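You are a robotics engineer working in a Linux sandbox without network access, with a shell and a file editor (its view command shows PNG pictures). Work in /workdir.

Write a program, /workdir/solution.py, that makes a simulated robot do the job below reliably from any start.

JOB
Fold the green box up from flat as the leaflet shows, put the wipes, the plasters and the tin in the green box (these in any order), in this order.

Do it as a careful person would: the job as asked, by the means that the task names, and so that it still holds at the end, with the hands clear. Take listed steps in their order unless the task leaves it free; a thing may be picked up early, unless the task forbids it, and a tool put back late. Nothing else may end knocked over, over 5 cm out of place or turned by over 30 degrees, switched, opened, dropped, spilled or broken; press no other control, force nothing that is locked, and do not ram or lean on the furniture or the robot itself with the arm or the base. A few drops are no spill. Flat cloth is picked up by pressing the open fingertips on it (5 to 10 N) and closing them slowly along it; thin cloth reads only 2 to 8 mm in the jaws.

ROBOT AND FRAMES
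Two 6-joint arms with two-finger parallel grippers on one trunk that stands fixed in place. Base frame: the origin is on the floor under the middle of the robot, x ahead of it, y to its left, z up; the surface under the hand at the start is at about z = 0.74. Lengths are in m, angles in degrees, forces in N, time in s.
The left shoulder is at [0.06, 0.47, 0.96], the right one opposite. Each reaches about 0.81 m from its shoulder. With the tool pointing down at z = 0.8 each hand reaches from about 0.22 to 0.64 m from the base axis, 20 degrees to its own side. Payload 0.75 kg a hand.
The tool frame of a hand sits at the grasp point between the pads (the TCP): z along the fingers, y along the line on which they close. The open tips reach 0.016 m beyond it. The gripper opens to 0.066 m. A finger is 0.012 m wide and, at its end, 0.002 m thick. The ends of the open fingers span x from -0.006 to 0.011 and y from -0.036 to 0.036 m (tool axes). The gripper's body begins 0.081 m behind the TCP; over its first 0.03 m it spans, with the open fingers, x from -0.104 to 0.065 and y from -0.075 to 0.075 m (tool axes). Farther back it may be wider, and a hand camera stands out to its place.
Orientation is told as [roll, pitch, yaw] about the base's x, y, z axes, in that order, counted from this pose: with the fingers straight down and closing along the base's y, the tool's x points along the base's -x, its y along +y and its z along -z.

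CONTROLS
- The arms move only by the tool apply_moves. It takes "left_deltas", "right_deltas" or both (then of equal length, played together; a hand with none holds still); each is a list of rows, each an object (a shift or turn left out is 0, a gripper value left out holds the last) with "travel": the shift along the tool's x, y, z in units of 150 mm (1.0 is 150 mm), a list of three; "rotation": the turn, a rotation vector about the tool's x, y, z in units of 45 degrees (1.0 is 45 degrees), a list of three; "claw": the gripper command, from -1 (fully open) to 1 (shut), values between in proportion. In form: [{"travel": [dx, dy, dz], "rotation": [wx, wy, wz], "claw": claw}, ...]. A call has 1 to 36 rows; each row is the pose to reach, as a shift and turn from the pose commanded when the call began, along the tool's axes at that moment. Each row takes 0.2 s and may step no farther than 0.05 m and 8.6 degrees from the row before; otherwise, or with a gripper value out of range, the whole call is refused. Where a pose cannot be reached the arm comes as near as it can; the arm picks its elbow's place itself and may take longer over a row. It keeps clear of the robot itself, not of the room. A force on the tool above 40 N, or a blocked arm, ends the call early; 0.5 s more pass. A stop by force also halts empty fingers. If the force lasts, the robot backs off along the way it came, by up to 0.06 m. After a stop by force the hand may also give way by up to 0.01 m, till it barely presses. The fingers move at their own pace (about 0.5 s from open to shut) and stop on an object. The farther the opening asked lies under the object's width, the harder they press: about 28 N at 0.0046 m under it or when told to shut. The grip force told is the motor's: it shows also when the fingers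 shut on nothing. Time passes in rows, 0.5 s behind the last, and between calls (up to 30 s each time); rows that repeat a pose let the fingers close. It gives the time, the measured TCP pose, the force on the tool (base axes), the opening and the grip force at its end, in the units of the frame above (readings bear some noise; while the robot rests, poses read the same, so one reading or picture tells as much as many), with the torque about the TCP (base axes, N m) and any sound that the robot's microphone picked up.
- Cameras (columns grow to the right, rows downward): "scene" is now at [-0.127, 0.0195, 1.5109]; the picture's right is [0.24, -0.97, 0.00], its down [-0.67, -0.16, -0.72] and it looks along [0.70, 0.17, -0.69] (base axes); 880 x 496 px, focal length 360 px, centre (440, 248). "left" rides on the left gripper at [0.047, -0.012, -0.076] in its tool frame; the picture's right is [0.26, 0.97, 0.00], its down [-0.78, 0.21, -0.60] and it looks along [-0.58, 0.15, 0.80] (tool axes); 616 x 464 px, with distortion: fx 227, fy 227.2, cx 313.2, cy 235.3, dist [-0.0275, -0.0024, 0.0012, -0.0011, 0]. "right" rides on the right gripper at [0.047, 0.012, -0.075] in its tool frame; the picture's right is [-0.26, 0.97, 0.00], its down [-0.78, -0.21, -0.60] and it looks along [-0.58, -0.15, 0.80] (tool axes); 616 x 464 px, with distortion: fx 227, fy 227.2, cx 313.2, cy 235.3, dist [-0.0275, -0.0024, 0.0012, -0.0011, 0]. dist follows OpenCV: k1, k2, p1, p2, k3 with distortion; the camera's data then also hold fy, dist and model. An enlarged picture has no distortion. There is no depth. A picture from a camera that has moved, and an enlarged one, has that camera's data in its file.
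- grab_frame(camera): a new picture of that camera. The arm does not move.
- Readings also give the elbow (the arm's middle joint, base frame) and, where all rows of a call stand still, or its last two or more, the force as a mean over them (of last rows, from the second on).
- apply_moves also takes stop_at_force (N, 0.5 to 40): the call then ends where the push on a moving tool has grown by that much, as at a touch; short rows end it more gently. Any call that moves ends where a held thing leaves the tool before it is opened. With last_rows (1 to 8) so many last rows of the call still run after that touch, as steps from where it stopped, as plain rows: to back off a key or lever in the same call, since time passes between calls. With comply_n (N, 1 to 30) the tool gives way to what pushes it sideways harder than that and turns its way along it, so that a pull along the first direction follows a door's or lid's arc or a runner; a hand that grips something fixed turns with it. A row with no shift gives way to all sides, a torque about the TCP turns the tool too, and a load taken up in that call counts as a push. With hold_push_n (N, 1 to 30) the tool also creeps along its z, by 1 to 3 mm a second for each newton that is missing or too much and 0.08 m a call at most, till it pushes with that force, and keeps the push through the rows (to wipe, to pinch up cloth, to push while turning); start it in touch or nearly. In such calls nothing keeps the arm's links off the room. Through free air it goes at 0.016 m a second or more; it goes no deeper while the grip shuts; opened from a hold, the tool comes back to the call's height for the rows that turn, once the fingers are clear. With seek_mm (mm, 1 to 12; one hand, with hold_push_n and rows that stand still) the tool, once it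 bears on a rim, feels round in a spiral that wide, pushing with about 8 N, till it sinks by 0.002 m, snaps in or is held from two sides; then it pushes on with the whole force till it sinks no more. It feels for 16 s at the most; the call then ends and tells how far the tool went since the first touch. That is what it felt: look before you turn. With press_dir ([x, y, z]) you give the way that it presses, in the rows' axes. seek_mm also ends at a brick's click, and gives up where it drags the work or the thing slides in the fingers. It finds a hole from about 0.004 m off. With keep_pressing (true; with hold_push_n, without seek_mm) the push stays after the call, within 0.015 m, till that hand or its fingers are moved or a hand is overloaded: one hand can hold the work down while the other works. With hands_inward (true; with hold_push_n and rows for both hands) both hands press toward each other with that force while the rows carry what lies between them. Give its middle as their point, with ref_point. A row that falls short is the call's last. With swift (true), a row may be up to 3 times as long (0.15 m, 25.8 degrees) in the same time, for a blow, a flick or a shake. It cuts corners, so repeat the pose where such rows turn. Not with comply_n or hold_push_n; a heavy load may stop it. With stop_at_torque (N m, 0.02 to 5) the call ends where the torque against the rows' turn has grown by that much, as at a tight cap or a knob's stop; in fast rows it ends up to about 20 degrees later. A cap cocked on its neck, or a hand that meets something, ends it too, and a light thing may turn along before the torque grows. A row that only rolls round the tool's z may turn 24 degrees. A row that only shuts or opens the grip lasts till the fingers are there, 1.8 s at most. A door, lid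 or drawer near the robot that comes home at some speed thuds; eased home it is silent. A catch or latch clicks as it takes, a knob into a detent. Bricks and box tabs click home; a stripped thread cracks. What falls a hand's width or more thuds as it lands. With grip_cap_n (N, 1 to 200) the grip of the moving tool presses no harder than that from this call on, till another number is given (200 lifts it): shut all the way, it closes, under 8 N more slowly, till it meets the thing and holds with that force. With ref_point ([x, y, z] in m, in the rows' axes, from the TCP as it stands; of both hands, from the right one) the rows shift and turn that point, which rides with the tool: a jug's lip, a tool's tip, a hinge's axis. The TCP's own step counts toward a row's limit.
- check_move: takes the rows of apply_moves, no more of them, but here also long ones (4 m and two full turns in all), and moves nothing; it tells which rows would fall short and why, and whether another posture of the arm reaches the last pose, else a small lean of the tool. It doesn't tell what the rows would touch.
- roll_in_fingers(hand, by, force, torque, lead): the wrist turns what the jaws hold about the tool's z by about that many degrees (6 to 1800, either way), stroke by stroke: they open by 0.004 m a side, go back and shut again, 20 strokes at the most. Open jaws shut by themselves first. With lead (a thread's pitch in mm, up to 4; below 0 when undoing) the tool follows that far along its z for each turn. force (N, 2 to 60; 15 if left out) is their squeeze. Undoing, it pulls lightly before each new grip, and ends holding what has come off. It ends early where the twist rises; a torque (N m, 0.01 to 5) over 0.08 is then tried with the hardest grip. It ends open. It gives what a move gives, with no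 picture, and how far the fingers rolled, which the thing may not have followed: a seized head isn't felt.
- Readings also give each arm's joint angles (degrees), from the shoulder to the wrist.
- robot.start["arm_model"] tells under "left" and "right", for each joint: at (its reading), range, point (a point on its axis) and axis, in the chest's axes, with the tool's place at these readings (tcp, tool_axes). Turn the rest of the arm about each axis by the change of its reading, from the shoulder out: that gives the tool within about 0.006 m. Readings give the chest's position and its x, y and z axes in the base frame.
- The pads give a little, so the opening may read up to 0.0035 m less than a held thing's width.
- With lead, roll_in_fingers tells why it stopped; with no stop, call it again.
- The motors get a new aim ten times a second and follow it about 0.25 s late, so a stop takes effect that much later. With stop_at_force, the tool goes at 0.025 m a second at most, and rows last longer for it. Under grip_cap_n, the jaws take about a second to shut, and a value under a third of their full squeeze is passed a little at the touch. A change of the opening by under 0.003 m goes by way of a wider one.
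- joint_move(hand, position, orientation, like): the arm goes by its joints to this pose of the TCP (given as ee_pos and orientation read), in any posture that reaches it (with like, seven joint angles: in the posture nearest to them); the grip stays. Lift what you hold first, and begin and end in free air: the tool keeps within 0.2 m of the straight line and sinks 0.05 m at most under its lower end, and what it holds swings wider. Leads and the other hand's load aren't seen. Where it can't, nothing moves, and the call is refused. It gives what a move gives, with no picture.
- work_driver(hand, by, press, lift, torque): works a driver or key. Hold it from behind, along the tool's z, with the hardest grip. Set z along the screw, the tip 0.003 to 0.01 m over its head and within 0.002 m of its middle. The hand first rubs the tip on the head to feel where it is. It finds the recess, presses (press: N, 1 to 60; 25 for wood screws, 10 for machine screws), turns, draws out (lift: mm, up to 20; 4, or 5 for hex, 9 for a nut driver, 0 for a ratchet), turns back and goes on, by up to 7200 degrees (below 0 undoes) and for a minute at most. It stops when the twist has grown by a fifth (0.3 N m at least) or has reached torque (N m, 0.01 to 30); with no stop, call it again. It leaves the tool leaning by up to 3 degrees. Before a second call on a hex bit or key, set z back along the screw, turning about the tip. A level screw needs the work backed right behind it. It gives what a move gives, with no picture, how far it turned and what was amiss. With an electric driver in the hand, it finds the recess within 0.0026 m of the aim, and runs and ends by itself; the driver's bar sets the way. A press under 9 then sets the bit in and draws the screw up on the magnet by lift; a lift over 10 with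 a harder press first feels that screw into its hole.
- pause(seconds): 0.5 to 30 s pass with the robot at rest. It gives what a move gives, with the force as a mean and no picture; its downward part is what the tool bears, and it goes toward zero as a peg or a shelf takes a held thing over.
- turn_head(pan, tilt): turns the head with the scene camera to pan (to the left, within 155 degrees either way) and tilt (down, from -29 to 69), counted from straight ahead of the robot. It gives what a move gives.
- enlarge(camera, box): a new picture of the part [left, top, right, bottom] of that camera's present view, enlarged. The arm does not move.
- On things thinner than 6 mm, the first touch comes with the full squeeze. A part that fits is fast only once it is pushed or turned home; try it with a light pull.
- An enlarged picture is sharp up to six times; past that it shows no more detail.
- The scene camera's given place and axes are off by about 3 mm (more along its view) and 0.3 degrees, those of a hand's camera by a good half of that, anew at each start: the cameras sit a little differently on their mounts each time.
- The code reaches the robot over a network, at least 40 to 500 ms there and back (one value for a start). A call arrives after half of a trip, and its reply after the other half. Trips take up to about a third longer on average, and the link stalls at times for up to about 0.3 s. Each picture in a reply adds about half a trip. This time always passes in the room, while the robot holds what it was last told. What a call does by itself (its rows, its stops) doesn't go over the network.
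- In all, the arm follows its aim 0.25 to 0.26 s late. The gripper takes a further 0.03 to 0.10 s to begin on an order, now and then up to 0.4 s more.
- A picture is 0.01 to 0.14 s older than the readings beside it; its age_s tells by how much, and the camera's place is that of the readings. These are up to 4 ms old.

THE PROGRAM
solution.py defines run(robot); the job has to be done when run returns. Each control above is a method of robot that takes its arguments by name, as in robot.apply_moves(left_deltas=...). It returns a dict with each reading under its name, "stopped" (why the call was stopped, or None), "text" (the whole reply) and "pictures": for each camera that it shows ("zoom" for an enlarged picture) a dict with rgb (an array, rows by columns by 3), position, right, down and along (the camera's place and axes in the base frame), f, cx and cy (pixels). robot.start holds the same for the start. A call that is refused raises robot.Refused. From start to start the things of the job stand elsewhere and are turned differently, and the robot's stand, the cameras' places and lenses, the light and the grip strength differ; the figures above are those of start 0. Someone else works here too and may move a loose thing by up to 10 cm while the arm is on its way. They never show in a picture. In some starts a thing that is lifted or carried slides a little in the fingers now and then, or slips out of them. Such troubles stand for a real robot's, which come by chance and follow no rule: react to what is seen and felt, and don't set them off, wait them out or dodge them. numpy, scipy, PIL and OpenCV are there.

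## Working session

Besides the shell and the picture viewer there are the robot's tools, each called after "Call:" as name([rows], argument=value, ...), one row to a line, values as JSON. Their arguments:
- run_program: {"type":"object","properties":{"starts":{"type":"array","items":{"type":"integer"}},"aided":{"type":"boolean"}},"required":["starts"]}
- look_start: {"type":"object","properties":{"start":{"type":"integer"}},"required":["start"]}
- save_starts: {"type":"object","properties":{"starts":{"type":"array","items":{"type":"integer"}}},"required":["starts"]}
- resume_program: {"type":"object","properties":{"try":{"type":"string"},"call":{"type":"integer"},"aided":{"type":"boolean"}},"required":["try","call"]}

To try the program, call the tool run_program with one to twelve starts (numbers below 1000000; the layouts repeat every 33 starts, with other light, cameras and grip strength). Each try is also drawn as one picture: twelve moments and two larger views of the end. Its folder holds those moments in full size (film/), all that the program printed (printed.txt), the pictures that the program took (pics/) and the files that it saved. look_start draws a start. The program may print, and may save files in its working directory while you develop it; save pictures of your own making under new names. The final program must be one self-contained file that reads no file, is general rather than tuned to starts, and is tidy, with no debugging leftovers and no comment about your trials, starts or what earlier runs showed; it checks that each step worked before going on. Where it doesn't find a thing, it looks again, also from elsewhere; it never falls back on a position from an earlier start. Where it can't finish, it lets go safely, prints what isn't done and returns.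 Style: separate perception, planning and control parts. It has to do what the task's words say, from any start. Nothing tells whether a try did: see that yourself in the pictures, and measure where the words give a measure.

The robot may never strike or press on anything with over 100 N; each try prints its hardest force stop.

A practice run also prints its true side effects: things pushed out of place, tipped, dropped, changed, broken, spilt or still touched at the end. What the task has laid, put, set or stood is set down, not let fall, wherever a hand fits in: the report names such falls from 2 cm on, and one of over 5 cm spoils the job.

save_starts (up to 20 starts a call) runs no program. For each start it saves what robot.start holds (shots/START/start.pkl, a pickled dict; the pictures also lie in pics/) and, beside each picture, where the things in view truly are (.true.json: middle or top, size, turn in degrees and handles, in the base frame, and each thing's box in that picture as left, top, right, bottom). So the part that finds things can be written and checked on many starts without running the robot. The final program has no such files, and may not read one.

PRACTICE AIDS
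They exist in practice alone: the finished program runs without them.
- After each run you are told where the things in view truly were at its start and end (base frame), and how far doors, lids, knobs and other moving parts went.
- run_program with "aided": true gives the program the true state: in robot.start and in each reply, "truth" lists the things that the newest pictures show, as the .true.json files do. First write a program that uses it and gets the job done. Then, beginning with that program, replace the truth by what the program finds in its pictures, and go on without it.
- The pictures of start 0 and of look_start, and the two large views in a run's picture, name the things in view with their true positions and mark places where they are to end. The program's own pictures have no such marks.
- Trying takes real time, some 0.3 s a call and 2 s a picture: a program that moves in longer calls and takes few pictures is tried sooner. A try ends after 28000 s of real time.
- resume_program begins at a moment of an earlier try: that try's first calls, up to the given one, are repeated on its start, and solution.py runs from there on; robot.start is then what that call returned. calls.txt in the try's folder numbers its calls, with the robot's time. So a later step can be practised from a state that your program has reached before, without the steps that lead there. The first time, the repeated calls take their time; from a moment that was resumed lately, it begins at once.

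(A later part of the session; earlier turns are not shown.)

```bash
cd /workdir; cat src/e_plan.py
```

```text
# ---------------------------------------------------------------------------------------------
# PLANNING
# ---------------------------------------------------------------------------------------------

TRAVEL_Z = TABLE_Z + 0.115
INNER, BETWEEN = -1, 0
WALL_BEND, EAR_BEND, TIPPING = 155, 155, 100
PUSH_OVER = ((-6, 86, -10, 66), (-32, 76, -18, 66), (-38, 69, -26, 66), (-38, 68, -28, 46))
ROLL_IN, ROLL_CURLED = (tuple((x, z, roll, (2.5 - x) / np.cos(roll * RAD)) for x, z, roll in keys) for keys in (
    ((-39, 60, -26), (-37, 49, -20), (-33, 40, -14), (-35, 28, -6), (-34, 18, 0), (-27, 14, 0), (-20, 15, 0),
     (-14, 17, 0), (-10, 21, 0)),
    ((-20, 69, -30), (-16, 64, -28), (-13.8, 58, -18), (-11.3, 51, -6), (-7.9, 44, 2), (-7.9, 30, 2))))


def above(pose, distance):
    p, R = pose[:2]
    return p - R[:, 2] * distance, R


def at_height(pose, z, slant=0.0):
    """The pose straight above another, or drawn back a little toward the side that the hand leans to."""
    p, R = pose[:2]
    return p + (z - p[2]) * (Z - slant * R[:, 2] * [1, 1, 0]), R


class Section:
    """The upright plane across a crease of the base: x outward from the crease and z up, in millimetres."""

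    def __init__(self, box, side):
        outward = SIGN[side] * (Y if side in "FB" else X)
        self.origin = box.point("base", outward * [HALF_LENGTH, HALF_WIDTH, 0] * MM)
        self.outward = box.R @ outward
        self.axis, self.upright = np.cross(self.outward, Z), tool_axes(-Z, self.outward)

    def measure(self, point):
        return (point - self.origin) @ self.outward / MM, (point[2] - self.origin[2]) / MM

    def hold(self, finger, x, z, roll, width):
        """The waypoint with this fingertip at (x, z); a positive roll lifts the outer finger."""
        lean = rot(self.axis, roll)
        offset = self.outward * x + Z * z - finger * lean @ self.outward * width / 2
        return self.origin + offset * MM, lean @ self.upright, width * MM

    def path(self, finger, *keys):
        """Waypoints from key to key, each (x, z, roll, width)."""
        way = []
        for a, b in zip(np.array(keys), np.array(keys[1:])):
            x, z, roll, width = np.abs(b - a)
            count = int(max(1, width // 4, np.ceil(roll / 5), np.ceil(np.hypot(x, z) / 5)))
            way += [self.hold(finger, *key) for key in np.linspace(a, b, count + 1)[1:]]
        return way


def press_pose(box, x):
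    """Both open fingertips on the flat card, x along the box."""
    return box.point("base", [x * MM, 0, CARD / 2]), box.R @ R_DOWN


def bend_pose(box, wall, angle):
    return Section(box, wall).hold(BETWEEN, *polar(46, angle), np.clip(angle - 90, -15, 38), 0)[:2]


def ear_pose(box, ear, angle):
    box, sx, sy = box.folded(**{ear: angle}), SIGN[ear[0]], SIGN[ear[1]]
    R = box.frames[ear][1]
    return box.point(ear, np.array([134 * sx, 96 * sy, 0]) * MM), tool_axes(-sy * R[:, 1], R[:, 2])


def wall_grasp(box, wall, x=0, height=32, pitch=0):
    """A hold on a long wall, with the hand's camera toward the side that the hand leans to."""
    R, sy = box.frames[wall][1], SIGN[wall]
    axes = tool_axes(R @ [np.sin(pitch * RAD), -sy * np.cos(pitch * RAD), 0], R[:, 2])
    axes = axes @ HALF_TURN if axes[:, 0] @ R[:, 0] * pitch > 0 else axes
    return box.point(wall, np.array([x, sy * (HALF_WIDTH + height), 0]) * MM), axes


def tipped(box, end, angle, points):
    """Points of the box when it is tipped onto one end, and the turn that takes them there."""
    crease, lean = Section(box, end).origin, rot(box.R[:, 1] * SIGN[end], angle)
    return crease + (points - crease) @ lean.T + Z * 2 * MM * min(1, angle / 20), lean


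def tip_pose(box, end, wall, angle):
    p, R = wall_grasp(box, wall, 20 * SIGN[end], 22, 40 * SIGN[end])
    p, lean = tipped(box, end, angle, p)
    return p, lean @ R


def anchor_pose(box, end, lean, x, z, roll=0):
    """Both fingertips side by side over one end, with the hand leaning outward and its camera looking in."""
    section = Section(box, end)
    R = rot(box.R[:, 0], roll) @ rot(section.axis, -lean) @ tool_axes(-Z, section.axis)
    return section.origin + (section.outward * x + Z * z) * MM, R


def ear_hold(box, end, lean, along):
    """The waypoint with a fingertip on the sloping top of each ear of one end, this far along the ears."""
    front, back = (box.point(end + wall, np.array([(95 + along) * SIGN[end], (132.5 - 0.532 * along) * SIGN[wall], 0]) * MM)
                   for wall in "FB")
    apart = np.linalg.norm(back - front)
    roll = np.arcsin((back - front)[2] / apart) / RAD
    return (front + back) / 2, anchor_pose(box, end, lean, 0, 0, roll)[1], apart - 0.002


def end_pose(box, end, z):
    """The fingers astride the double wall of one end."""
    return Section(box, end).hold(BETWEEN, -3.2, z, 0, 0)[:2]


def is_curled(box, end):
    return box.angle[end + "t"] + box.angle[end + "i"] > 85


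def lift_keys(box, end):
    """Keys that come down behind a raised flap and carry it up along its arc."""
    if is_curled(box, end):
        arc = [polar(48, angle) + polar(66, 145) + [3, 0] for angle in np.linspace(box.angle[end + "o"] - 20, 70, 4)]
        return [(*point, -35, 66) for point in [arc[0] + [0, 55], *arc]] + [PUSH_OVER[-1]]
    x, z = Section(box, end).measure(box.point(end + "i", X * SIGN[end] * 0.2192))
    slope = np.arctan2(z, x) / RAD
    arc = [polar(np.hypot(x, z), angle) + [2, -16] for angle in np.linspace(slope, max(slope, 60), 3)]
    points = [(x + 14, max(z + 25, 110)), (x + 14, z - 16), *arc]
    return [(*point, -18, 66) for point in points] + [PUSH_OVER[0]]


def other(side):
    return {"L": "R", "R": "L", "F": "B", "B": "F"}[side]


class Way:
    """One way to do a step: the hand's key poses for a given box, the first of them in free air.

    support: points that have to lie on the table; swept: for each later key, points of the box that swing through the air.
    """

    def __init__(self, hand, keys, flip=False, support=(), swept=(), **options):
        self.hand, self.options, self.support, self.swept = hand, options, np.array(support), np.array(swept)
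        self.points = np.array([key[0] for key in keys])
        self.points[0, 2] = max(self.points[0, 2], TRAVEL_Z)
        self.axes = np.array([key[1] for key in keys]) @ (HALF_TURN if flip else np.eye(3))

    def start(self, box):
        return box.R @ self.points[0] + box.p * [1, 1, 0], box.R @ self.axes[0]


def either_way(hand, keys, **options):
    return [Way(hand, keys, flip, **options) for flip in (False, True)]


def far_corners(box, part, angles):
    """For each angle of a wall or an ear, the corners of the ears that swing widest with it."""
    ears = [ear for ear in EARS if ear.endswith(part)]
    return [np.concatenate([box.folded(**{part: angle}).point(ear, PANELS[ear]["corners"][3:]) for ear in ears])
            for angle in angles]


def lift_ways(box, wall):
    section = Section(box, wall)
    keys = [section.hold(INNER, -4.5, z, roll, 66) for z, roll in ((70, 0), (0, -2), (0, 20), (0, 45))]
    return [either_way("left", keys, support=[section.origin + section.outward * 0.06],
                       swept=far_corners(box, wall, (35, 60, 100)))]


def bend_ways(box, wall):
    angles = (box.angle[wall], 90, 128, WALL_BEND)
    keys = [bend_pose(box, wall, angle) for angle in angles]
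    return [either_way("left", [above(keys[0], 0.06)] + keys, swept=far_corners(box, wall, angles))]


def ear_ways(box, ear):
    keys = [ear_pose(box, ear, angle) for angle in np.linspace(box.angle[ear], EAR_BEND, 5)]
    return [either_way("left", [above(keys[0], 0.07)] + keys)]


def tip_ways(box, end):
    far = other(end)
    outline = np.concatenate([box.point(name, PANELS[name]["corners"]) for name in (far + "i", far + "F", far + "B")])
    angles = np.linspace(0, TIPPING, 5)
    rising = [box.folded(**{end + "o": angle}).point(end + "i", PANELS[end + "i"]["corners"]) for angle in (14, 22, 30)]
    swept = [np.concatenate([tipped(box, end, angle, outline)[0], *rising]) for angle in angles]
    support = [box.point("base", X * SIGN[end] * 0.15)]
    ways = []
    for wall in "FB":
        keys = [tip_pose(box, end, wall, angle) for angle in angles]
        ways.append(Way("left", [above(keys[0], 0.08)] + keys, support=support, swept=swept, wall=wall))
    return [ways]


def tuck_ways(box, end):
    section, keys = Section(box, end), [*lift_keys(box, end)[:2], *PUSH_OVER[::2], *ROLL_IN[2::3]]
    anchors = [Way("right", [anchor_pose(box, other(end), lean, x, z) for x, z in ((15, 105), (0, 38))], lean=lean)
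               for lean in (9, 14, 19)]
    return [either_way("left", [section.hold(INNER, *key) for key in keys]), anchors]


def press_ways(box, end):
    return [either_way("left", [end_pose(box, end, z) for z in (125, 15)])]


def carry_ways(box):
    """Ways to move the box: by a wall that stands, or by pressing on the card, which cannot turn it."""
    grasps = [(wall_grasp(box, wall, height=36), dict(wall=wall)) for wall in "FB" if box.angle[wall] > 56]
    presses = [(press_pose(box, x), dict(x=x)) for x in (0, -65, 65, -190, 190) if len(grasps) < 2]
    return [way for pose, options in grasps + presses for way in either_way("left", [above(pose, 0.07), pose], **options)]


class Step:
    """One fold: its kind, the part that it works on, and the crease angles that it should leave."""

    def __init__(self, kind, part, result):
        self.kind, self.part, self.result, self.name = kind, part, result, f"{kind} {part}"
        self.touches = ALL_PARTS if kind == "tuck" else (part,)

    def has_advanced(self, before, after):
        if self.kind in ("tuck", "press"):
            return is_locked(after, self.part)
        return all(after.angle[name] > before.angle[name] + 3 for name in self.result)

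    def ways(self, box):
        """For each hand that takes part, its possible ways, with the box at the origin."""
        build = {"pinch": lift_ways, "raise": lift_ways, "bend": bend_ways, "ear": ear_ways, "tip": tip_ways,
                 "tuck": tuck_ways, "press": press_ways}[self.kind]
        return build(box.moved([0, 0, 0]), self.part)


def locked_angles(end):
    return {end + part: angle for part, angle in zip("otiFB", (89.5, 80, 99, 89.5, 89.5))}


def curled_angles(end):
    return {end + part: angle for part, angle in zip("oti", (50, 39, 65))}


def is_locked(box, end):
    return box.angle[end + "o"] > 80 and box.angle[end + "t"] + box.angle[end + "i"] > 165


def sprung_back(box):
    """The angles to which the creases return when the hands leave the box."""
    free = [end for end in "LR" if not is_locked(box, end)]
    most = {end + part: angle for end in free for part, angle in zip("oFB", (50, 79, 79))}
    most |= dict.fromkeys("FB", 77) if len(free) == 2 else {}
    return {name: min(box.angle[name], angle) for name, angle in most.items()}


def folds_to_do(box, latched=()):
    """The folds still missing, in the leaflet's order; those within one group may come in any order."""
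    angle, groups = box.angle, []
    begun = any(angle[ear] > 40 for ear in EARS)
    for wall in sorted("FB", key=lambda name: -angle[name]):
        stages = (("pinch", 33, min(0.6 * angle[wall] + 20, 38)), ("raise", 48, 57), ("bend", 60 if begun else 70, 77))
        groups += [[Step(kind, wall, {wall: result})] for kind, done, result in stages if angle[wall] < done]
    ends = [end for end in "LR" if end not in latched and not is_locked(box, end)]
    groups.append([Step("ear", ear, {ear: 76}) for ear in EARS if ear[0] in ends and angle[ear] < 62])
    groups.append([Step("tip", end, {end + "o": 42}) for end in ends if angle[end + "o"] < 27])
    groups.append([Step("press", end, {}) for end in "LR" if end not in ends and end not in latched])
    away = box.R[:, 0] @ (box.p - SHOULDER["right"])
    for end in sorted(ends, key=lambda name: -SIGN[name] * away):
        groups.append([Step("tuck", end, dict(locked_angles(end), F=86, B=86))])
    return [group for group in groups if group]


SLOTS = {"tin": (58, -12, 0), "plasters": (5, 15, 90), "wipes": (-47, 0, 90)}
TIP_HEIGHT, BODY = 0.011, 0.097
PITCHES, ROLLS = (0, 12, -12, 24, -24, 34, -34), (0, 9, -9, 15, -15, 19, -19)
PLAYS, RELEASE = (0.018, 0.011, 0.007), 0.006


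def gripper_points(opening):
    """Points on the backs of the fingers and on the underside of the body, in tool axes from the fingertips."""
    fingers = [(sx * (0.008 + 0.1 * up), sy * (opening / 2 + 0.002 + 0.25 * up), -up)
               for up in np.linspace(0, BODY, 13) for sx in (-1, 0, 1) for sy in (-1, 1)]
    body = [(x, y, -BODY) for x in np.linspace(-0.108, 0.061, 12) for y in (-0.035, 0, 0.035)]
    return np.array(fingers + body)


class Grasp:
    """A hold across a thing: the hand's spin about the upright, its lean along and across the jaws, its opening."""

    def __init__(self, thing, spin=0, pitch=0, roll=0, play=RELEASE):
        self.spin, self.pitch, self.roll, self.opening = spin, pitch, roll, min(thing.size[1] + play, FULL_OPEN)
        self.dip = self.opening / 2 * abs(np.sin(roll * RAD))
        self.height = max(TIP_HEIGHT, 0.003 + self.dip)
        self.play = (self.opening * np.cos(roll * RAD) - thing.size[1]) / 2
        self.fits = self.height + self.dip < thing.size[2] - 0.0055 and self.play > 0.0029 + self.dip / 8

    def pose(self, thing):
        R = rot(Z, thing.yaw + self.spin) @ R_DOWN @ rot(X, self.roll) @ rot(Y, self.pitch)
        depth = (thing.size[2] - self.height) / 2
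        return np.r_[thing.p[:2], thing.top - depth] + R[:, 2] * depth / -R[2, 2], R

    def hover(self, thing, z):
        return at_height(self.pose(thing), z, 0.4)

    def points(self, thing):
        p, R = self.pose(thing)
        return p + gripper_points(self.opening) @ R.T


def free_slot(thing, packed):
    """The thing in the box at the origin, as near to its slot as leaves room for it and for the fingers."""
    x, y, yaw = SLOTS[thing.name]
    centres = np.stack(np.meshgrid(np.arange(-64, 65, 2), np.arange(-36, 37, 3), [0]), -1).reshape(-1, 3) * MM
    away, found = np.linalg.norm(centres - np.array([x, y, 0]) * MM, axis=1), []
    for quarter in (0, 1):
        middle = thing.placed(Z * (FLOOR_Z + (CARD + thing.size[2]) / 2), rot(Z, yaw + 90 * quarter))
        filling = middle.p + (middle.edges()[::3] - middle.p) / 2
        P = centres[:, None] + np.r_[middle.edges()[::2], filling, Grasp(thing).points(middle)[:42]]
        room = np.min([Box(np.zeros(15)).room_inside(P)] + [body.distance(P) for body in packed], 0).min(1)
        rating = np.minimum(room, 0.003) - 0.03 * away - 0.002 * quarter
        found.append((rating.max(), middle.placed(middle.p + centres[rating.argmax()], middle.R)))
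    return max(found, key=lambda option: option[0])[1]


ORIGIN = np.zeros(3), np.eye(3)


def frame_of(box):
    return box.p * [1, 1, 0], box.R


def lies_in(box, thing):
    """Whether the thing lies on the floor of the box."""
    return box.room_inside(thing.p) > 0.014 and thing.bottom < FLOOR_Z + 0.012 and thing.tilt < 15


class Packing:
    """Putting one of the goods into its slot by one of the given grasps; a step like the folds."""

    def __init__(self, thing, grasps, slot):
        self.thing, self.grasps, self.slot, self.name, self.result = thing, grasps, slot, f"pack the {thing.name}", {}

    def ways(self, box):
        ways = []
        for hand, grasp in self.grasps:
            for spin in (0, 180):
                release = Grasp(self.thing, spin, grasp.pitch)
                p, R = release.pose(self.slot)
                if box.moved([0, 0, 0]).distance(release.points(self.slot)).min() > -0.003:
                    ways.append(Way(hand, [(p, R), (p, R)], grasp=grasp, release=release))
        return [ways]


HAND_PARTS = np.array([(-93, 0, -131, 42), (57, -12, -99, 22), (0, 40, -86, 55), (0, -40, -86, 55), (0, 0, -169, 61),
                       (0, 36, -16, 30), (0, -36, -16, 30)]) * MM
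LINK_RADIUS = 0.04
JOINT_LOW, JOINT_HIGH = np.array([[-175, -104, 2, -175, 6, -175], [175, 70, 178, 175, 126, 175]])
JOINT_WORTH = np.array([3, 3, 3, 3, 2, 5]) * MM
DECK_FRONT, LOW_TOP, TALL_TOP = 0.157, 0.785, 1.02
ENOUGH, WANTED = 0.010, 0.022


def read_map(field, P):
    cells = np.clip(np.round(cell_of(P)).astype(int), 0, np.array(field.shape) - 1)
    return field[cells[..., 0], cells[..., 1]]


def at_spots(spots, points):
    """Points given for a box at the origin, for the box at each spot (x, y, yaw); also the spots' turns."""
    turns = Rotation.from_rotvec(spots[:, 2:] * Z, degrees=True).as_matrix()
    return points @ turns.transpose(0, 2, 1) + spots[:, None] * [1, 1, 0], turns


class Planner:
    """Rates poses and places for the box by their margin: the least room to any limit, in metres."""

    def __init__(self, rig, table):
        self.rig, self.table, self.setbacks = rig, table, []

    def clearance(self, P, low_top=LOW_TOP):
        x, y, z = np.moveaxis(P, -1, 0)
        deck = gap(x - DECK_FRONT, np.abs(z - 0.796) - 0.026)
        off_axis = np.hypot(x - 0.06, np.abs(y) - 0.47)
        posts = np.minimum(gap(off_axis - 0.092, np.abs(z - 0.852) - 0.032), gap(off_axis - 0.03, np.abs(z - 0.95) - 0.07))
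        low, tall = gap(read_map(self.table.to_low, P), z - low_top), gap(read_map(self.table.to_tall, P), z - TALL_TOP)
        return np.minimum(np.minimum(deck, posts), np.minimum(low, tall))

    def pose_margin(self, hand, p, R, parts=HAND_PARTS):
        """Margin of a run of poses (the last array axis but the poses' own), and points on the arm's links."""
        q, spare, wrist, elbow = self.rig.belief.as_read(hand, p - R @ TIP, R)
        joints = (np.minimum(q - JOINT_LOW, JOINT_HIGH - q) * JOINT_WORTH).min(-1)
        room = self.clearance(p[..., None, :] + parts[:, :3] @ np.swapaxes(R, -1, -2)) - parts[:, 3]
        links = elbow[..., None, :] + (wrist - elbow)[..., None, :] * np.linspace(0, 1, 5)[:, None]
        near_limit = 4 * np.minimum(spare, joints + 0.006) - 0.018
        margin = np.minimum.reduce([spare, joints, near_limit, room.min(-1) + 0.005, self.clearance(links).min(-1) - LINK_RADIUS])
        smooth = (np.abs(np.diff(q, axis=-2)) < 100).all((-1, -2))
        return np.where(smooth, margin.min(-1), -1), links

    def is_clear(self, hand, path):
        """Whether a way through these joint angles keeps the hand as free as its two ends do, or free."""
        p, R = (np.array(part) for part in zip(*(chain(hand, q)[:2] for q in path)))
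        parts = (p + R @ TIP)[:, None] + HAND_PARTS[:, :3] @ R.transpose(0, 2, 1)
        room = (self.clearance(parts) - HAND_PARTS[:, 3]).min(1)
        return room.min() > min(room[0], room[-1], 0.01) - 0.008

    def way_margin(self, way, spots):
        p, turns = at_spots(spots, way.points)
        margin, links = self.pose_margin(way.hand, p, turns[:, None] @ way.axes)
        if len(way.support):
            margin = np.minimum(margin, read_map(self.table.to_rim, at_spots(spots, way.support)[0]).min(1))
        if len(way.swept):
            near = np.flatnonzero(margin > -0.02)
            swept = at_spots(spots[near], way.swept.reshape(-1, 3))[0].reshape(len(near), *way.swept.shape[:2], 1, 3)
            apart = np.linalg.norm(swept - links[near, 1:, None], axis=-1).min((1, 2, 3), initial=1) - LINK_RADIUS
            margin[near] = np.minimum.reduce([margin[near], apart, self.clearance(swept).min((1, 2, 3), initial=1)])
        return margin

    def aversion(self, step, spots):
        """A limit on the margin that is zero around the spots where this step has gone wrong."""
        apart = [np.linalg.norm(spots[:, :2] - spot[:2], axis=1) + np.abs(wrap(spots[:, 2] - spot[2])) * 1.5 * MM
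                 for name, spot in self.setbacks if name == step.name]
        return np.maximum(np.min(apart + [np.ones(len(spots))], 0) - 0.02, 0)

    def step_margin(self, step, box, spots):
        hands = [np.max([self.way_margin(way, spots) for way in ways], 0) for ways in step.ways(box)]
        return np.min(hands + [self.aversion(step, spots)], 0)

    def best_ways(self, step, box, ample=0.04):
        """The best way for each hand with the box where it is (the first with an ample margin), and their least margin."""
        def rating(way):
            return min(self.way_margin(way, box.state[None, :3])[0], ample)

        ways = [max(ways, key=rating) for ways in step.ways(box)]
        return ways, min(*map(rating, ways), self.aversion(step, box.state[None, :3])[0])

    def grasps(self, thing, bodies):
        """The best holds (hand, grasp) that keep clear of the other bodies, the most upright and roomy first."""
        plays = PLAYS if min(body.distance(thing.edges()).min() for body in bodies) < 0.025 else PLAYS[:1]
        grasps = [Grasp(thing, spin, pitch, roll, play) for spin in range(0, 360, 30 if thing.round else 180)
                  for pitch in PITCHES for roll in (ROLLS[:1] if thing.round else ROLLS) for play in plays]
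        grasps = [grasp for grasp in grasps if grasp.fits]
        keys = np.array([(grasp.pose(thing)[0], grasp.hover(thing, TRAVEL_Z)[0]) for grasp in grasps])
        axes = np.array([[grasp.pose(thing)[1]] * 2 for grasp in grasps])
        P = np.array([grasp.points(thing) for grasp in grasps])
        apart = np.min([body.distance(P) for body in bodies], 0).min(1)
        room = np.minimum(apart, self.clearance(P, np.where(gripper_points(0)[:, 2] < -0.06, LOW_TOP, 0)).min(1))
        ease = np.minimum(room + 0.002, [grasp.play for grasp in grasps]) + 0.1 * np.minimum(apart, 0.04)
        ease -= np.array([0.2 * abs(grasp.pitch) + 0.5 * abs(grasp.roll) + 12 * bool(grasp.roll) for grasp in grasps]) * MM
        rated = []
        for hand in SHOULDER:
            margin = self.pose_margin(hand, keys, axes, HAND_PARTS[4:5])[0]
            rated += [(min(margin[k], 0.025) + ease[k], hand, grasps[k]) for k in np.flatnonzero((margin > 0.002) & (room > -0.002))]
        rated.sort(key=lambda option: -option[0])
        return [(hand, grasp) for rating, hand, grasp in rated[:12] if rating > rated[0][0] - 0.008]

    def room(self, box, spots):
        """Margin of the box itself at each spot."""
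        box = box.moved([0, 0, 0])
        outline = at_spots(spots, box.place(EDGE_PANEL, EDGE_POINT)[::5])[0]
        base = at_spots(spots, box.point("base", PANELS["base"]["corners"] * 0.8))[0]
        free = np.minimum(self.clearance(outline), outline[..., 0] - 0.07).min(1)
        return np.minimum(free, read_map(self.table.to_rim, base).min(1) + 0.015)

    def routes(self, box):
        """A grid of spots around the box with, for each way to carry it, the cost and the trail to each spot."""
        axes = [np.arange(value - np.ceil(max(value - low, 0) / step) * step, max(high, value + step / 2), step)
                for value, low, high, step in ((box.p[0], 0.25, 0.52, 0.015), (box.p[1], -0.1, 0.52, 0.015))]
        spots = np.stack(np.meshgrid(*axes, box.yaw + np.arange(0, 360, 15), indexing="ij"), -1)
        index, spots = np.arange(spots[..., 0].size).reshape(spots.shape[:3]), spots.reshape(-1, 3)
        here, room = np.abs(spots - box.state[:3]).sum(1).argmin(), self.room(box, spots)
        padded = np.pad(index, ((1, 1), (1, 1), (0, 0)), constant_values=-1)
        hops = np.array(np.meshgrid(*[(-1, 0, 1)] * 3)).reshape(3, -1).T
        there = np.array([np.roll(padded, hop, (0, 1, 2))[1:-1, 1:-1].ravel() for hop in hops])
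        length = np.linalg.norm(hops, axis=1)[:, None] * 0.015 * (1 + 1000 * np.maximum(0, 0.015 - room))
        usable = np.flatnonzero(room > min(room[here], 0) - 0.015)
        routes = []
        for way in carry_ways(box.moved([0, 0, 0])):
            turning, held, wrist = "wall" in way.options, np.zeros(len(spots), bool), np.zeros(len(spots))
            tried = usable if turning else usable[spots[usable, 2] == box.yaw]
            margin = self.way_margin(way, spots[tried])
            held[tried] = margin > np.clip(margin[tried == here][0] - 0.001, -0.005, ENOUGH)
            p, turns = at_spots(spots[tried], way.points[-1:])
            wrist[tried] = self.rig.belief.as_read(way.hand, p[:, 0], turns @ way.axes[-1])[0][:, 5]
            linked = (there >= 0) & held & held[there] & (length > 0) & (np.abs(wrist - wrist[there]) < 90)
            graph = csr_matrix((length[linked], (there[linked], np.nonzero(linked)[1])), (len(spots),) * 2)
            cost, trail = dijkstra(graph, indices=here, return_predecessors=True)
            toll = 0 if turning else 0.3 + abs(way.options["x"]) * MM / 2
            routes.append((cost + (toll if held[here] else np.inf), trail, way))
        return spots, routes

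    def relocation(self, box, steps):
        """Where to take the box so that as many of the steps as possible fit: way, spots to pass, margin."""
        spots, routes = self.routes(box)
        costs = np.array([cost for cost, _, _ in routes])
        chosen, shape, least = np.flatnonzero(np.isfinite(costs.min(0))), box, None
        if not len(chosen):
            return None, [], -1
        for step in steps:
            after = shape.folded(**step.result)
            margin = np.minimum(self.step_margin(step, shape, spots[chosen]),
                                np.minimum(self.room(shape, spots[chosen]), self.room(after, spots[chosen])) + 0.005)
            if least is None:
                fits, least = margin >= min(WANTED, margin.max() - 0.002), margin
            elif not (fits := margin >= WANTED).any():
                break
            chosen, least, shape = chosen[fits], np.minimum(least, margin)[fits], after
        best = (np.minimum(least, 0.04) * 20 - costs.min(0)[chosen]).argmax()
        _, trail, way = routes[costs[:, chosen[best]].argmin()]
        path = [chosen[best]]
        while trail[path[0]] >= 0:
            path.insert(0, trail[path[0]])
        path = np.c_[spots[path, :2], np.unwrap(spots[path, 2], period=360)]
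        path[1:-1] = (path[:-2] + path[1:-1] + path[2:]) / 3
        return way, path, least[best]

    def view_pose(self, hand, point, roll=0, spin=0):
        """A pose from which the hand's camera looks at the point, or None."""
        heading = np.degrees(np.arctan2(*(point - SHOULDER[hand])[1::-1]))
        for lean in (-5, 5, -15, 15, 25, 35):
            R = rot(Z, heading) @ rot(X, roll) @ rot(Y, -lean) @ rot(Z, spin) @ R_DOWN
            eye, ray = R @ [0.043, 0, -0.092], R @ [-0.5, 0, 0.87]
            p = point - eye + ray * (TABLE_Z + 0.135 + eye[2] - point[2]) / ray[2]
            if self.pose_margin(hand, p[None], R[None])[0] > WANTED:
                return p, R
        return None
```

```bash
cd /workdir; cat src/h_job.py
```

```text
# ---------------------------------------------------------------------------------------------
# JOB
# ---------------------------------------------------------------------------------------------

HEAD_VIEWS = ((10, 55), (-15, 60), (35, 55))
CALIBRATION_VIEWS = ((0, 0), (22, 55), (-22, -55), (0, 20))
SHIFTS = np.array([(0, 0, 0), (20, 0, 0), (-20, 0, 0), (0, 14, 0), (0, -14, 0)]) * MM
SURE, UNSURE, FOUND = 0.25, 0.6, 0.7
UPRIGHT, LEANING_OUT, LEANING_IN = 89, 87, 90.6
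PINCH_ROLLS = (-2.0, -1.4, -2.6)
ATTEMPTS = {"pinch": 10, "raise": 5, "tuck": 6}


class Unfinished(Exception):
    """The job cannot be carried on."""


class Job:
    def __init__(self, robot):
        self.rig = Rig(robot)
        self.left, self.right = self.rig.arms["left"], self.rig.arms["right"]
        self.planner, self.calibrated, self.attempts, self.clicks = None, set(), Counter(), Counter()
        self.outside, self.inside, self.packed = {}, {}, set()

    @property
    def box(self):
        return self.rig.belief.box

    @property
    def latched(self):
        """The ends whose two tabs have clicked."""
        return [end for end in "LR" if self.clicks[end] >= 2]

    def travel(self, arm, p, R, opening=None, floor=TRAVEL_Z, **options):
        """Takes a hand to a pose through free air, by way of its parking place if need be."""
        here, axes = arm.goal
        if np.linalg.norm(p - here) < 0.03 and np.linalg.norm(rotvec(axes.T @ R)) < 20:
            return arm.go(p, R, opening, **options)
        if here[2] < floor - 0.005:
            arm.rise(floor - here[2])
        high = p + Z * max(0, floor - p[2])
        path = arm.swing_path(high, R, floor)
        if self.planner and not self.planner.is_clear(arm.hand, [arm.wanted] + path):
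            arm.swing(arm.swing_path(PARK[arm.hand][0], arm.goal[1], floor), opening, **options)
            path = arm.swing_path(high, R, floor)
        arm.swing(path + ([arm.joints(q, R) for q in np.linspace(high, p, 9)] if high[2] > p[2] else []), opening, **options)

    def park(self, arm):
        if np.linalg.norm(arm.goal[0] - PARK[arm.hand][0]) > 0.03:
            arm.swing(arm.swing_path(*PARK[arm.hand], min(TRAVEL_Z, arm.goal[0][2])))
            arm.command(*arm.aim)

    def let_go(self):
        """Puts back what a hand carries, opens the jaws a little and lifts both hands clear."""
        for arm in self.rig.arms.values():
            try:
                if arm.holding:
                    self.travel(arm, *at_height(arm.origin, CARRY_Z), floor=CARRY_Z)
                    set_down(arm, arm.origin)
            except Interrupted:
                arm.take_over()
            arm.load = None
            try:
                if arm.width < 0.025:
                    arm.grip(0.03)
                elif arm.told("grip_force") > 3:
                    arm.grip(min(arm.width + 0.01, FULL_OPEN))
                if arm.goal[0][2] < TRAVEL_Z:
                    arm.back_off(0.03, loaded=True)
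                    arm.grip(FULL_OPEN)
                    arm.rise(max(TRAVEL_Z - arm.goal[0][2], 0))
                    arm.rise(0.02)
            except Interrupted:
                arm.take_over()

    def survey(self):
        """Parks the hands, finds the blank and maps the table."""
        for arm in self.rig.arms.values():
            arm.take_over(PARK[arm.hand])
            self.park(arm)
        ahead = Box(np.r_[0.35, 0.0, 0, np.zeros(len(HINGES))])
        for pan, tilt in HEAD_VIEWS:
            self.rig.call("turn_head", pan=pan, tilt=tilt)
            spot = search_box(ahead, self.rig.picture("scene"), np.arange(-90, 90, 4), 0.6)
            belief = self.rig.belief.copy()
            belief.assume(np.arange(15), ahead.moved(spot).state, [0.01, 0.01, 3] + [1] * len(HINGES))
            sighting = sight_box(belief, [self.rig.close_up(belief.box.p, 100)])
            if sighting.doubt < UNSURE:
                self.rig.belief = sighting.belief
                self.planner = Planner(self.rig, TableMap(self.rig.overview, self.box))
                return
        raise Unfinished("the flat box was not found")

    def pictures(self, point, arms):
        return [self.rig.close_up(point + Z * 0.03)] + [self.rig.picture(arm.hand) for arm in arms]

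    def sight(self, prior, pics, changed=(), reaches=(16, 10, 6, 4, 3)):
        """Fits a belief to the pictures; what is latched is known, an end that has not clicked may have sprung out."""
        prior = prior.copy()
        prior.loosen(BOX, [0.0005, 0.0005, 0.2] + [0.3] * len(HINGES))
        for end in self.latched:
            prior.expect(0.5, **locked_angles(end))
        if len(self.latched) == 2:
            prior.expect(1.2, F=87, B=87)
        for pic in pics[1:]:
            prior.loosen(ARM[pic.source], ARM_DRIFT)
        priors, changed = [prior], [part for part in changed if part[0] not in self.latched]
        for end in "LR":
            if end in changed and is_locked(prior.box, end):
                curled = prior.box.folded(**curled_angles(end))
                priors.append(prior.copy())
                priors[-1].expect(6, **curled_angles(end) | sprung_back(curled))
        return max((sight_box(prior, pics, changed, reaches) for prior in priors), key=lambda sighting: sighting.score)

    def observe(self, arms, changed=()):
        """Updates the belief from where the hands are; tells whether the box showed well enough for that."""
        sighting = self.sight(self.rig.belief, self.pictures(self.box.p, arms), changed)
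        unmoved = np.abs((sighting.box.state - self.box.state)[:3] / [0.003, 0.003, 1.5]).max() < 1
        if seen := sighting.doubt < (UNSURE if unmoved else SURE):
            self.rig.belief = sighting.belief
        return seen

    def look(self, arms, changed=()):
        if not self.observe(arms, changed):
            self.look_again(changed)

    def look_again(self, changed=()):
        """Takes the hands out of the way and searches for the box, from one view after another."""
        self.let_go()
        self.park(self.right)
        self.expect_change(**sprung_back(self.box))
        for attempt, (pan, tilt) in enumerate(HEAD_VIEWS):
            self.park(self.left)
            self.rig.call("turn_head", pan=pan, tilt=tilt)
            found = self.box.moved(search_box(self.box, self.rig.picture("scene"), np.arange(-60, 61, 3), 0.6))
            pics = self.pictures(found.p, [])
            if view := self.planner.view_pose("left", found.p):
                self.travel(self.left, *view, FULL_OPEN)
                pics.append(self.rig.picture("left"))
            sightings = []
            for shift in SHIFTS:
                prior = self.rig.belief.copy()
                prior.assume(np.arange(3), [*found.point("base", shift)[:2], found.yaw], [0.01, 0.01, 3])
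                sightings.append(self.sight(prior, pics, ALL_PARTS if attempt else changed))
                if sightings[-1].doubt < SURE / 2:
                    break
            best = max(sightings, key=lambda sighting: sighting.score)
            if best.doubt < (SURE, 0.4, UNSURE)[attempt]:
                self.rig.belief = best.belief
                return
        raise Unfinished("the box cannot be made out")

    def calibrate(self, arm):
        """Looks at the box from several sides, which shows how the arm's readings err."""
        if arm.hand in self.calibrated:
            return
        self.count(f"calibrating the {arm.hand} arm", 3)
        self.park(arm.partner)
        seen = 0
        for roll, spin in CALIBRATION_VIEWS:
            view = self.planner.view_pose(arm.hand, self.box.p, roll, spin)
            if view:
                self.travel(arm, *view, FULL_OPEN)
                reaches = (40, 40, 25, 12, 8, 4, 3)[2 * (seen > 1):]
                sighting = self.sight(self.rig.belief, self.pictures(self.box.p, [arm]), reaches=reaches)
                if sighting.doubt < SURE:
                    self.rig.belief, seen = sighting.belief, seen + 1
        if seen < 2:
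            raise Interrupted(f"the {arm.hand} camera does not show the box")
        self.calibrated.add(arm.hand)

    def get_ready(self, ways):
        """Brings the hands to where their ways begin and makes sure that the box is still in place."""
        before, arms = self.box, [self.rig.arms[way.hand] for way in ways]
        for arm in arms:
            self.calibrate(arm)
        if self.right not in arms:
            self.park(self.right)
        for arm, way in zip(arms, ways):
            self.travel(arm, *way.start(before))
        self.look(arms)
        at_start = all(np.linalg.norm(arm.goal[0] - way.start(self.box)[0]) < 0.015 for arm, way in zip(arms, ways))
        return at_start and abs(self.box.yaw - before.yaw) < 5

    def expect_change(self, spot=None, **angles):
        belief = self.rig.belief
        belief.assume(np.arange(3), self.box.state[:3] if spot is None else spot, [0.01, 0.01, 5])
        belief.loosen(slice(3, 15), [2] * len(HINGES))
        belief.expect(6, **angles)

    def move_box(self, way, path):
        if not self.get_ready([way]):
            return
        path = path + np.outer(np.linspace(1, 0, len(path)), self.box.state[:3] - path[0])
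        (slide_box if "wall" in way.options else drag_box)(self.left, self.box, path, **way.options)
        self.expect_change(path[-1])
        self.look([self.left])

    def fold(self, step, way):
        if self.get_ready([way]):
            options = dict(way.options)
            if step.kind == "pinch":
                options["roll"] = PINCH_ROLLS[(self.attempts[step.name] - 1) % 3] if self.box.angle[step.part] < 8 else 0
            FOLDS[step.kind](self.left, self.box, step.part, **options)
            self.expect_change(**step.result)
            self.look([self.left], [step.part])

    def walls_held(self, end, **angles):
        """With this end's flap held up, looks at the box; returns the long walls' angles, or None if they do not show."""
        self.expect_change(**angles, **{end + "o": 88}, **dict.fromkeys(EARS, 90))
        if not self.observe([self.left, self.right], ("F", "B", other(end))):
            return None
        walls = [self.box.angle[wall] for wall in "FB"]
        if self.box.angle[end + "o"] < 70 or min(walls) < 77:
            raise Interrupted("the walls have not come up")
        return walls

    def square_up(self, end, lean, along):
        """Draws both long walls upright by the far ears: leaning either way, they keep the flap from going home."""
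        for target in (UPRIGHT - 3, UPRIGHT, UPRIGHT, UPRIGHT):
            draw_walls_up(self.right, self.box, other(end), lean, along, target)
            walls = self.walls_held(end, F=target + 1, B=target + 1)
            if not walls or LEANING_OUT < min(walls) and max(walls) < LEANING_IN:
                return

    def tuck(self, step, ways):
        """Locks one end with the left hand while the right hand holds the other end."""
        if not self.get_ready(ways):
            return
        end, held, curled = step.part, other(step.part), is_curled(self.box, step.part)
        if is_locked(self.box, held):
            hold_end(self.right, self.box, held, **ways[1].options)
            lift_flap(self.left, self.box, end)
            self.walls_held(end)
        else:
            along = hold_ears(self.right, self.box, held, **ways[1].options)
            lift_flap(self.left, self.box, end)
            self.square_up(end, along=along, **ways[1].options)
        if not curled:
            push_flap_over(self.left, self.box, end)
        roll_flap(self.left, self.box, end, ROLL_CURLED if curled else ROLL_IN)
        self.right.back_off(0.07, loaded=True)
        self.right.command(*self.right.aim)
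        self.expect_change(**step.result, **{held + "F": 85, held + "B": 85})
        self.look([self.left, self.right], [end, held])

    def count(self, name, limit):
        self.attempts[name] += 1
        if self.attempts[name] > limit:
            raise Unfinished(f"gave up on: {name}")

    def make_room(self, steps, margin):
        """Moves the box if the steps have too little margin where it is and more elsewhere; tells whether it did."""
        move = f"move the box to {steps[0].name}"
        if margin >= ENOUGH or self.attempts[move] >= 6:
            return False
        way, path, better = self.planner.relocation(self.box, steps)
        if better < margin + 0.006 or len(path) < 2:
            return False
        self.attempts[move] += 1
        self.move_box(way, path)
        return True

    def next_fold(self, groups):
        """Does one of the folds that are due, or moves the box to where it can be done."""
        rated = [(step, *self.planner.best_ways(step, self.box, 0.012 if step.kind == "tuck" else 0.04)) for step in groups[0]]
        step, ways, margin = max(rated, key=lambda option: option[2])
        if self.make_room([later for group in groups for later in group], margin):
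            return
        if margin < -0.005:
            raise Unfinished(f"no place found to {step.name}")
        self.count(step.name, ATTEMPTS.get(step.kind, 5))
        clicks, before = self.rig.clicks, self.box
        try:
            self.tuck(step, ways) if step.kind == "tuck" else self.fold(step, ways[0])
        except Interrupted as reason:
            print(f"Interrupted ({step.name}):", reason)
            self.attempts[f"{step.name} in vain"] += isinstance(reason, OutOfReach)
            self.look_again(step.touches)
        finally:
            self.clicks[step.part] += self.rig.clicks - clicks
        self.attempts[f"{step.name} in vain"] += not step.has_advanced(before, self.box)
        if self.attempts[f"{step.name} in vain"] >= 2:
            self.planner.setbacks.append((step.name, self.box.state[:3]))
            del self.attempts[f"{step.name} in vain"]

    def fold_box(self):
        while groups := folds_to_do(self.box, self.latched):
            try:
                self.calibrate(self.left)
                self.next_fold(groups)
            except Interrupted as reason:
                print("Interrupted:", reason)
                self.look_again()

    @property
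    def things(self):
        """The goods where they were last seen; those inside the box move with it."""
        return self.outside | {name: thing.carried(ORIGIN, frame_of(self.box)) for name, thing in self.inside.items()}

    def note(self, thing):
        self.forget(thing.name)
        if self.box.room_inside(thing.p) > 0:
            self.inside[thing.name] = thing.carried(frame_of(self.box), ORIGIN)
        else:
            self.outside[thing.name] = thing

    def forget(self, name):
        self.outside.pop(name, None)
        self.inside.pop(name, None)

    def searching_pictures(self, last):
        """Pictures of the table: as things stand, then with the hands aside, then from the hands' own cameras."""
        yield self.rig.picture("scene")
        for arm in self.rig.arms.values():
            self.park(arm)
        for pan, tilt in HEAD_VIEWS[::-1]:
            self.rig.call("turn_head", pan=pan, tilt=tilt)
            yield self.rig.picture("scene")
        for place in [self.box.p] + ([last.p] if last else []):
            for arm in self.rig.arms.values():
                if view := self.planner.view_pose(arm.hand, place):
                    self.travel(arm, *view, FULL_OPEN)
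                    yield self.rig.picture(arm.hand)
                    self.park(arm)

    def find(self, name):
        """Searches for one of the goods, in one picture after another."""
        for pic in self.searching_pictures(self.things.get(name)):
            for place in likely_places(name, pic):
                thing, sureness = sight_thing(name, place, self.rig.close_up(place, 45) if pic.source == "scene" else pic, self.box)
                if sureness > FOUND:
                    return self.note(thing)
        self.forget(name)
        raise Unfinished(f"the {name} cannot be found")

    def check(self, thing, spread, arm, scene=True):
        """Fits a thing to the hand's view of it, else to the scene camera's; None if it is not there."""
        for camera in (arm.hand, "scene")[:1 + scene]:
            pic = self.rig.close_up(thing.p, 45) if camera == "scene" else self.rig.picture(camera)
            seen, sureness = fit_thing(thing, spread, [Patches(thing.name, pic)], self.box)
            if sureness > FOUND:
                return seen
        return None

    def packing(self, name):
        thing, others = self.things[name], [thing for thing in self.things.values() if thing.name != name]
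        slot = free_slot(thing, [local for local in self.inside.values() if local.name != name])
        return Packing(thing, self.planner.grasps(thing, [self.box, *others]), slot)

    def transfer(self, step, way):
        """Carries one of the goods to its slot, and looks before taking it and before setting it down."""
        arm, thing, (grasp, release) = self.rig.arms[way.hand], step.thing, way.options.values()
        self.calibrate(arm)
        self.park(arm.partner)
        self.travel(arm, *grasp.hover(thing, TRAVEL_Z), grasp.opening)
        for height in (TRAVEL_Z, thing.top + grasp.dip + 0.025):
            arm.go(*grasp.hover(thing, height))
            seen = self.check(thing, AT_REST, arm)
            if not seen or np.linalg.norm(seen.p - thing.p) > 0.015:
                return arm.go(*grasp.hover(thing, TRAVEL_Z))
            thing = seen.placed(seen.p, thing.R) if thing.round else seen
        pick_up(arm, thing, grasp)
        self.travel(arm, *at_height(way.start(self.box), CARRY_Z), floor=CARRY_Z)
        if not arm.holding:
            raise Interrupted(f"{thing.name}: slipped out")
        if not self.observe([arm]):
            raise Interrupted("the box is not where it was")
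        slot = step.slot.carried(ORIGIN, frame_of(self.box))
        pose = release.pose(slot)
        held = slot.carried(pose, arm.pose)
        seen = self.check(held, IN_HAND, arm, scene=False) or held
        set_down(arm, (pose[0] + held.p - seen.p, pose[1]))
        self.expect_change()
        self.look([arm])
        seen = self.check(slot, ANYHOW, arm)
        if seen and lies_in(self.box, seen):
            self.note(seen)
            self.packed.add(thing.name)

    def next_transfer(self, name):
        """Puts one of the goods into the box, or moves the box to where that and what follows can be done."""
        self.find(name)
        step = self.packing(name)
        if not step.ways(self.box)[0]:
            if lies_in(self.box, step.thing):
                return self.packed.add(name)
            raise Unfinished(f"no way found to take the {name}")
        later = [self.packing(other) for other in self.outside if other != name]
        steps = [step] + [other for other in later if other.ways(self.box)[0]]
        ways, margins = zip(*(self.planner.best_ways(other, self.box, WANTED) for other in steps))
        first = not self.inside and not self.attempts[f"move the box to {step.name}"]
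        if self.make_room(steps, min(margins) if first else margins[0]):
            return
        if margins[0] < -0.005:
            raise Unfinished(f"no place found to {step.name}")
        self.transfer(step, ways[0][0])

    def pack(self, name):
        while name not in self.packed:
            self.count(f"packing the {name}", 10)
            try:
                self.next_transfer(name)
            except Interrupted as reason:
                print(f"Interrupted (pack the {name}):", reason)
                self.look_again()

    def find_goods(self):
        """With the hands aside, looks where the box and the goods are, and which of them no longer lie in it."""
        for arm in self.rig.arms.values():
            self.park(arm)
        self.look([])
        for name in GOODS:
            try:
                self.find(name)
            except Unfinished as reason:
                print("Not seen:", reason)
        self.packed = {name for name in self.packed if name in self.inside}

    def pack_goods(self):
        self.find_goods()
        for _ in range(2):
            for name in GOODS:
                try:
                    self.pack(name)
                except Unfinished as reason:
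                    print("Left for now:", reason)
            self.find_goods()
            if len(self.packed) == len(GOODS):
                break

    def report(self):
        folds = [step.name for group in folds_to_do(self.box, self.latched) for step in group] if self.planner else ["all"]
        missing = [f"folding the box ({', '.join(folds)})"] if folds else []
        missing += [f"putting the {name} in" for name in GOODS if name not in self.packed]
        print("Not done: " + "; ".join(missing) if missing else "Done: the box is folded and holds all three goods.")

    def run(self):
        try:
            self.survey()
            self.fold_box()
            self.pack_goods()
        except (Unfinished, Interrupted) as reason:
            print("Stopped:", reason)
            self.let_go()
        self.report()


def run(robot):
    Job(robot).run()
```

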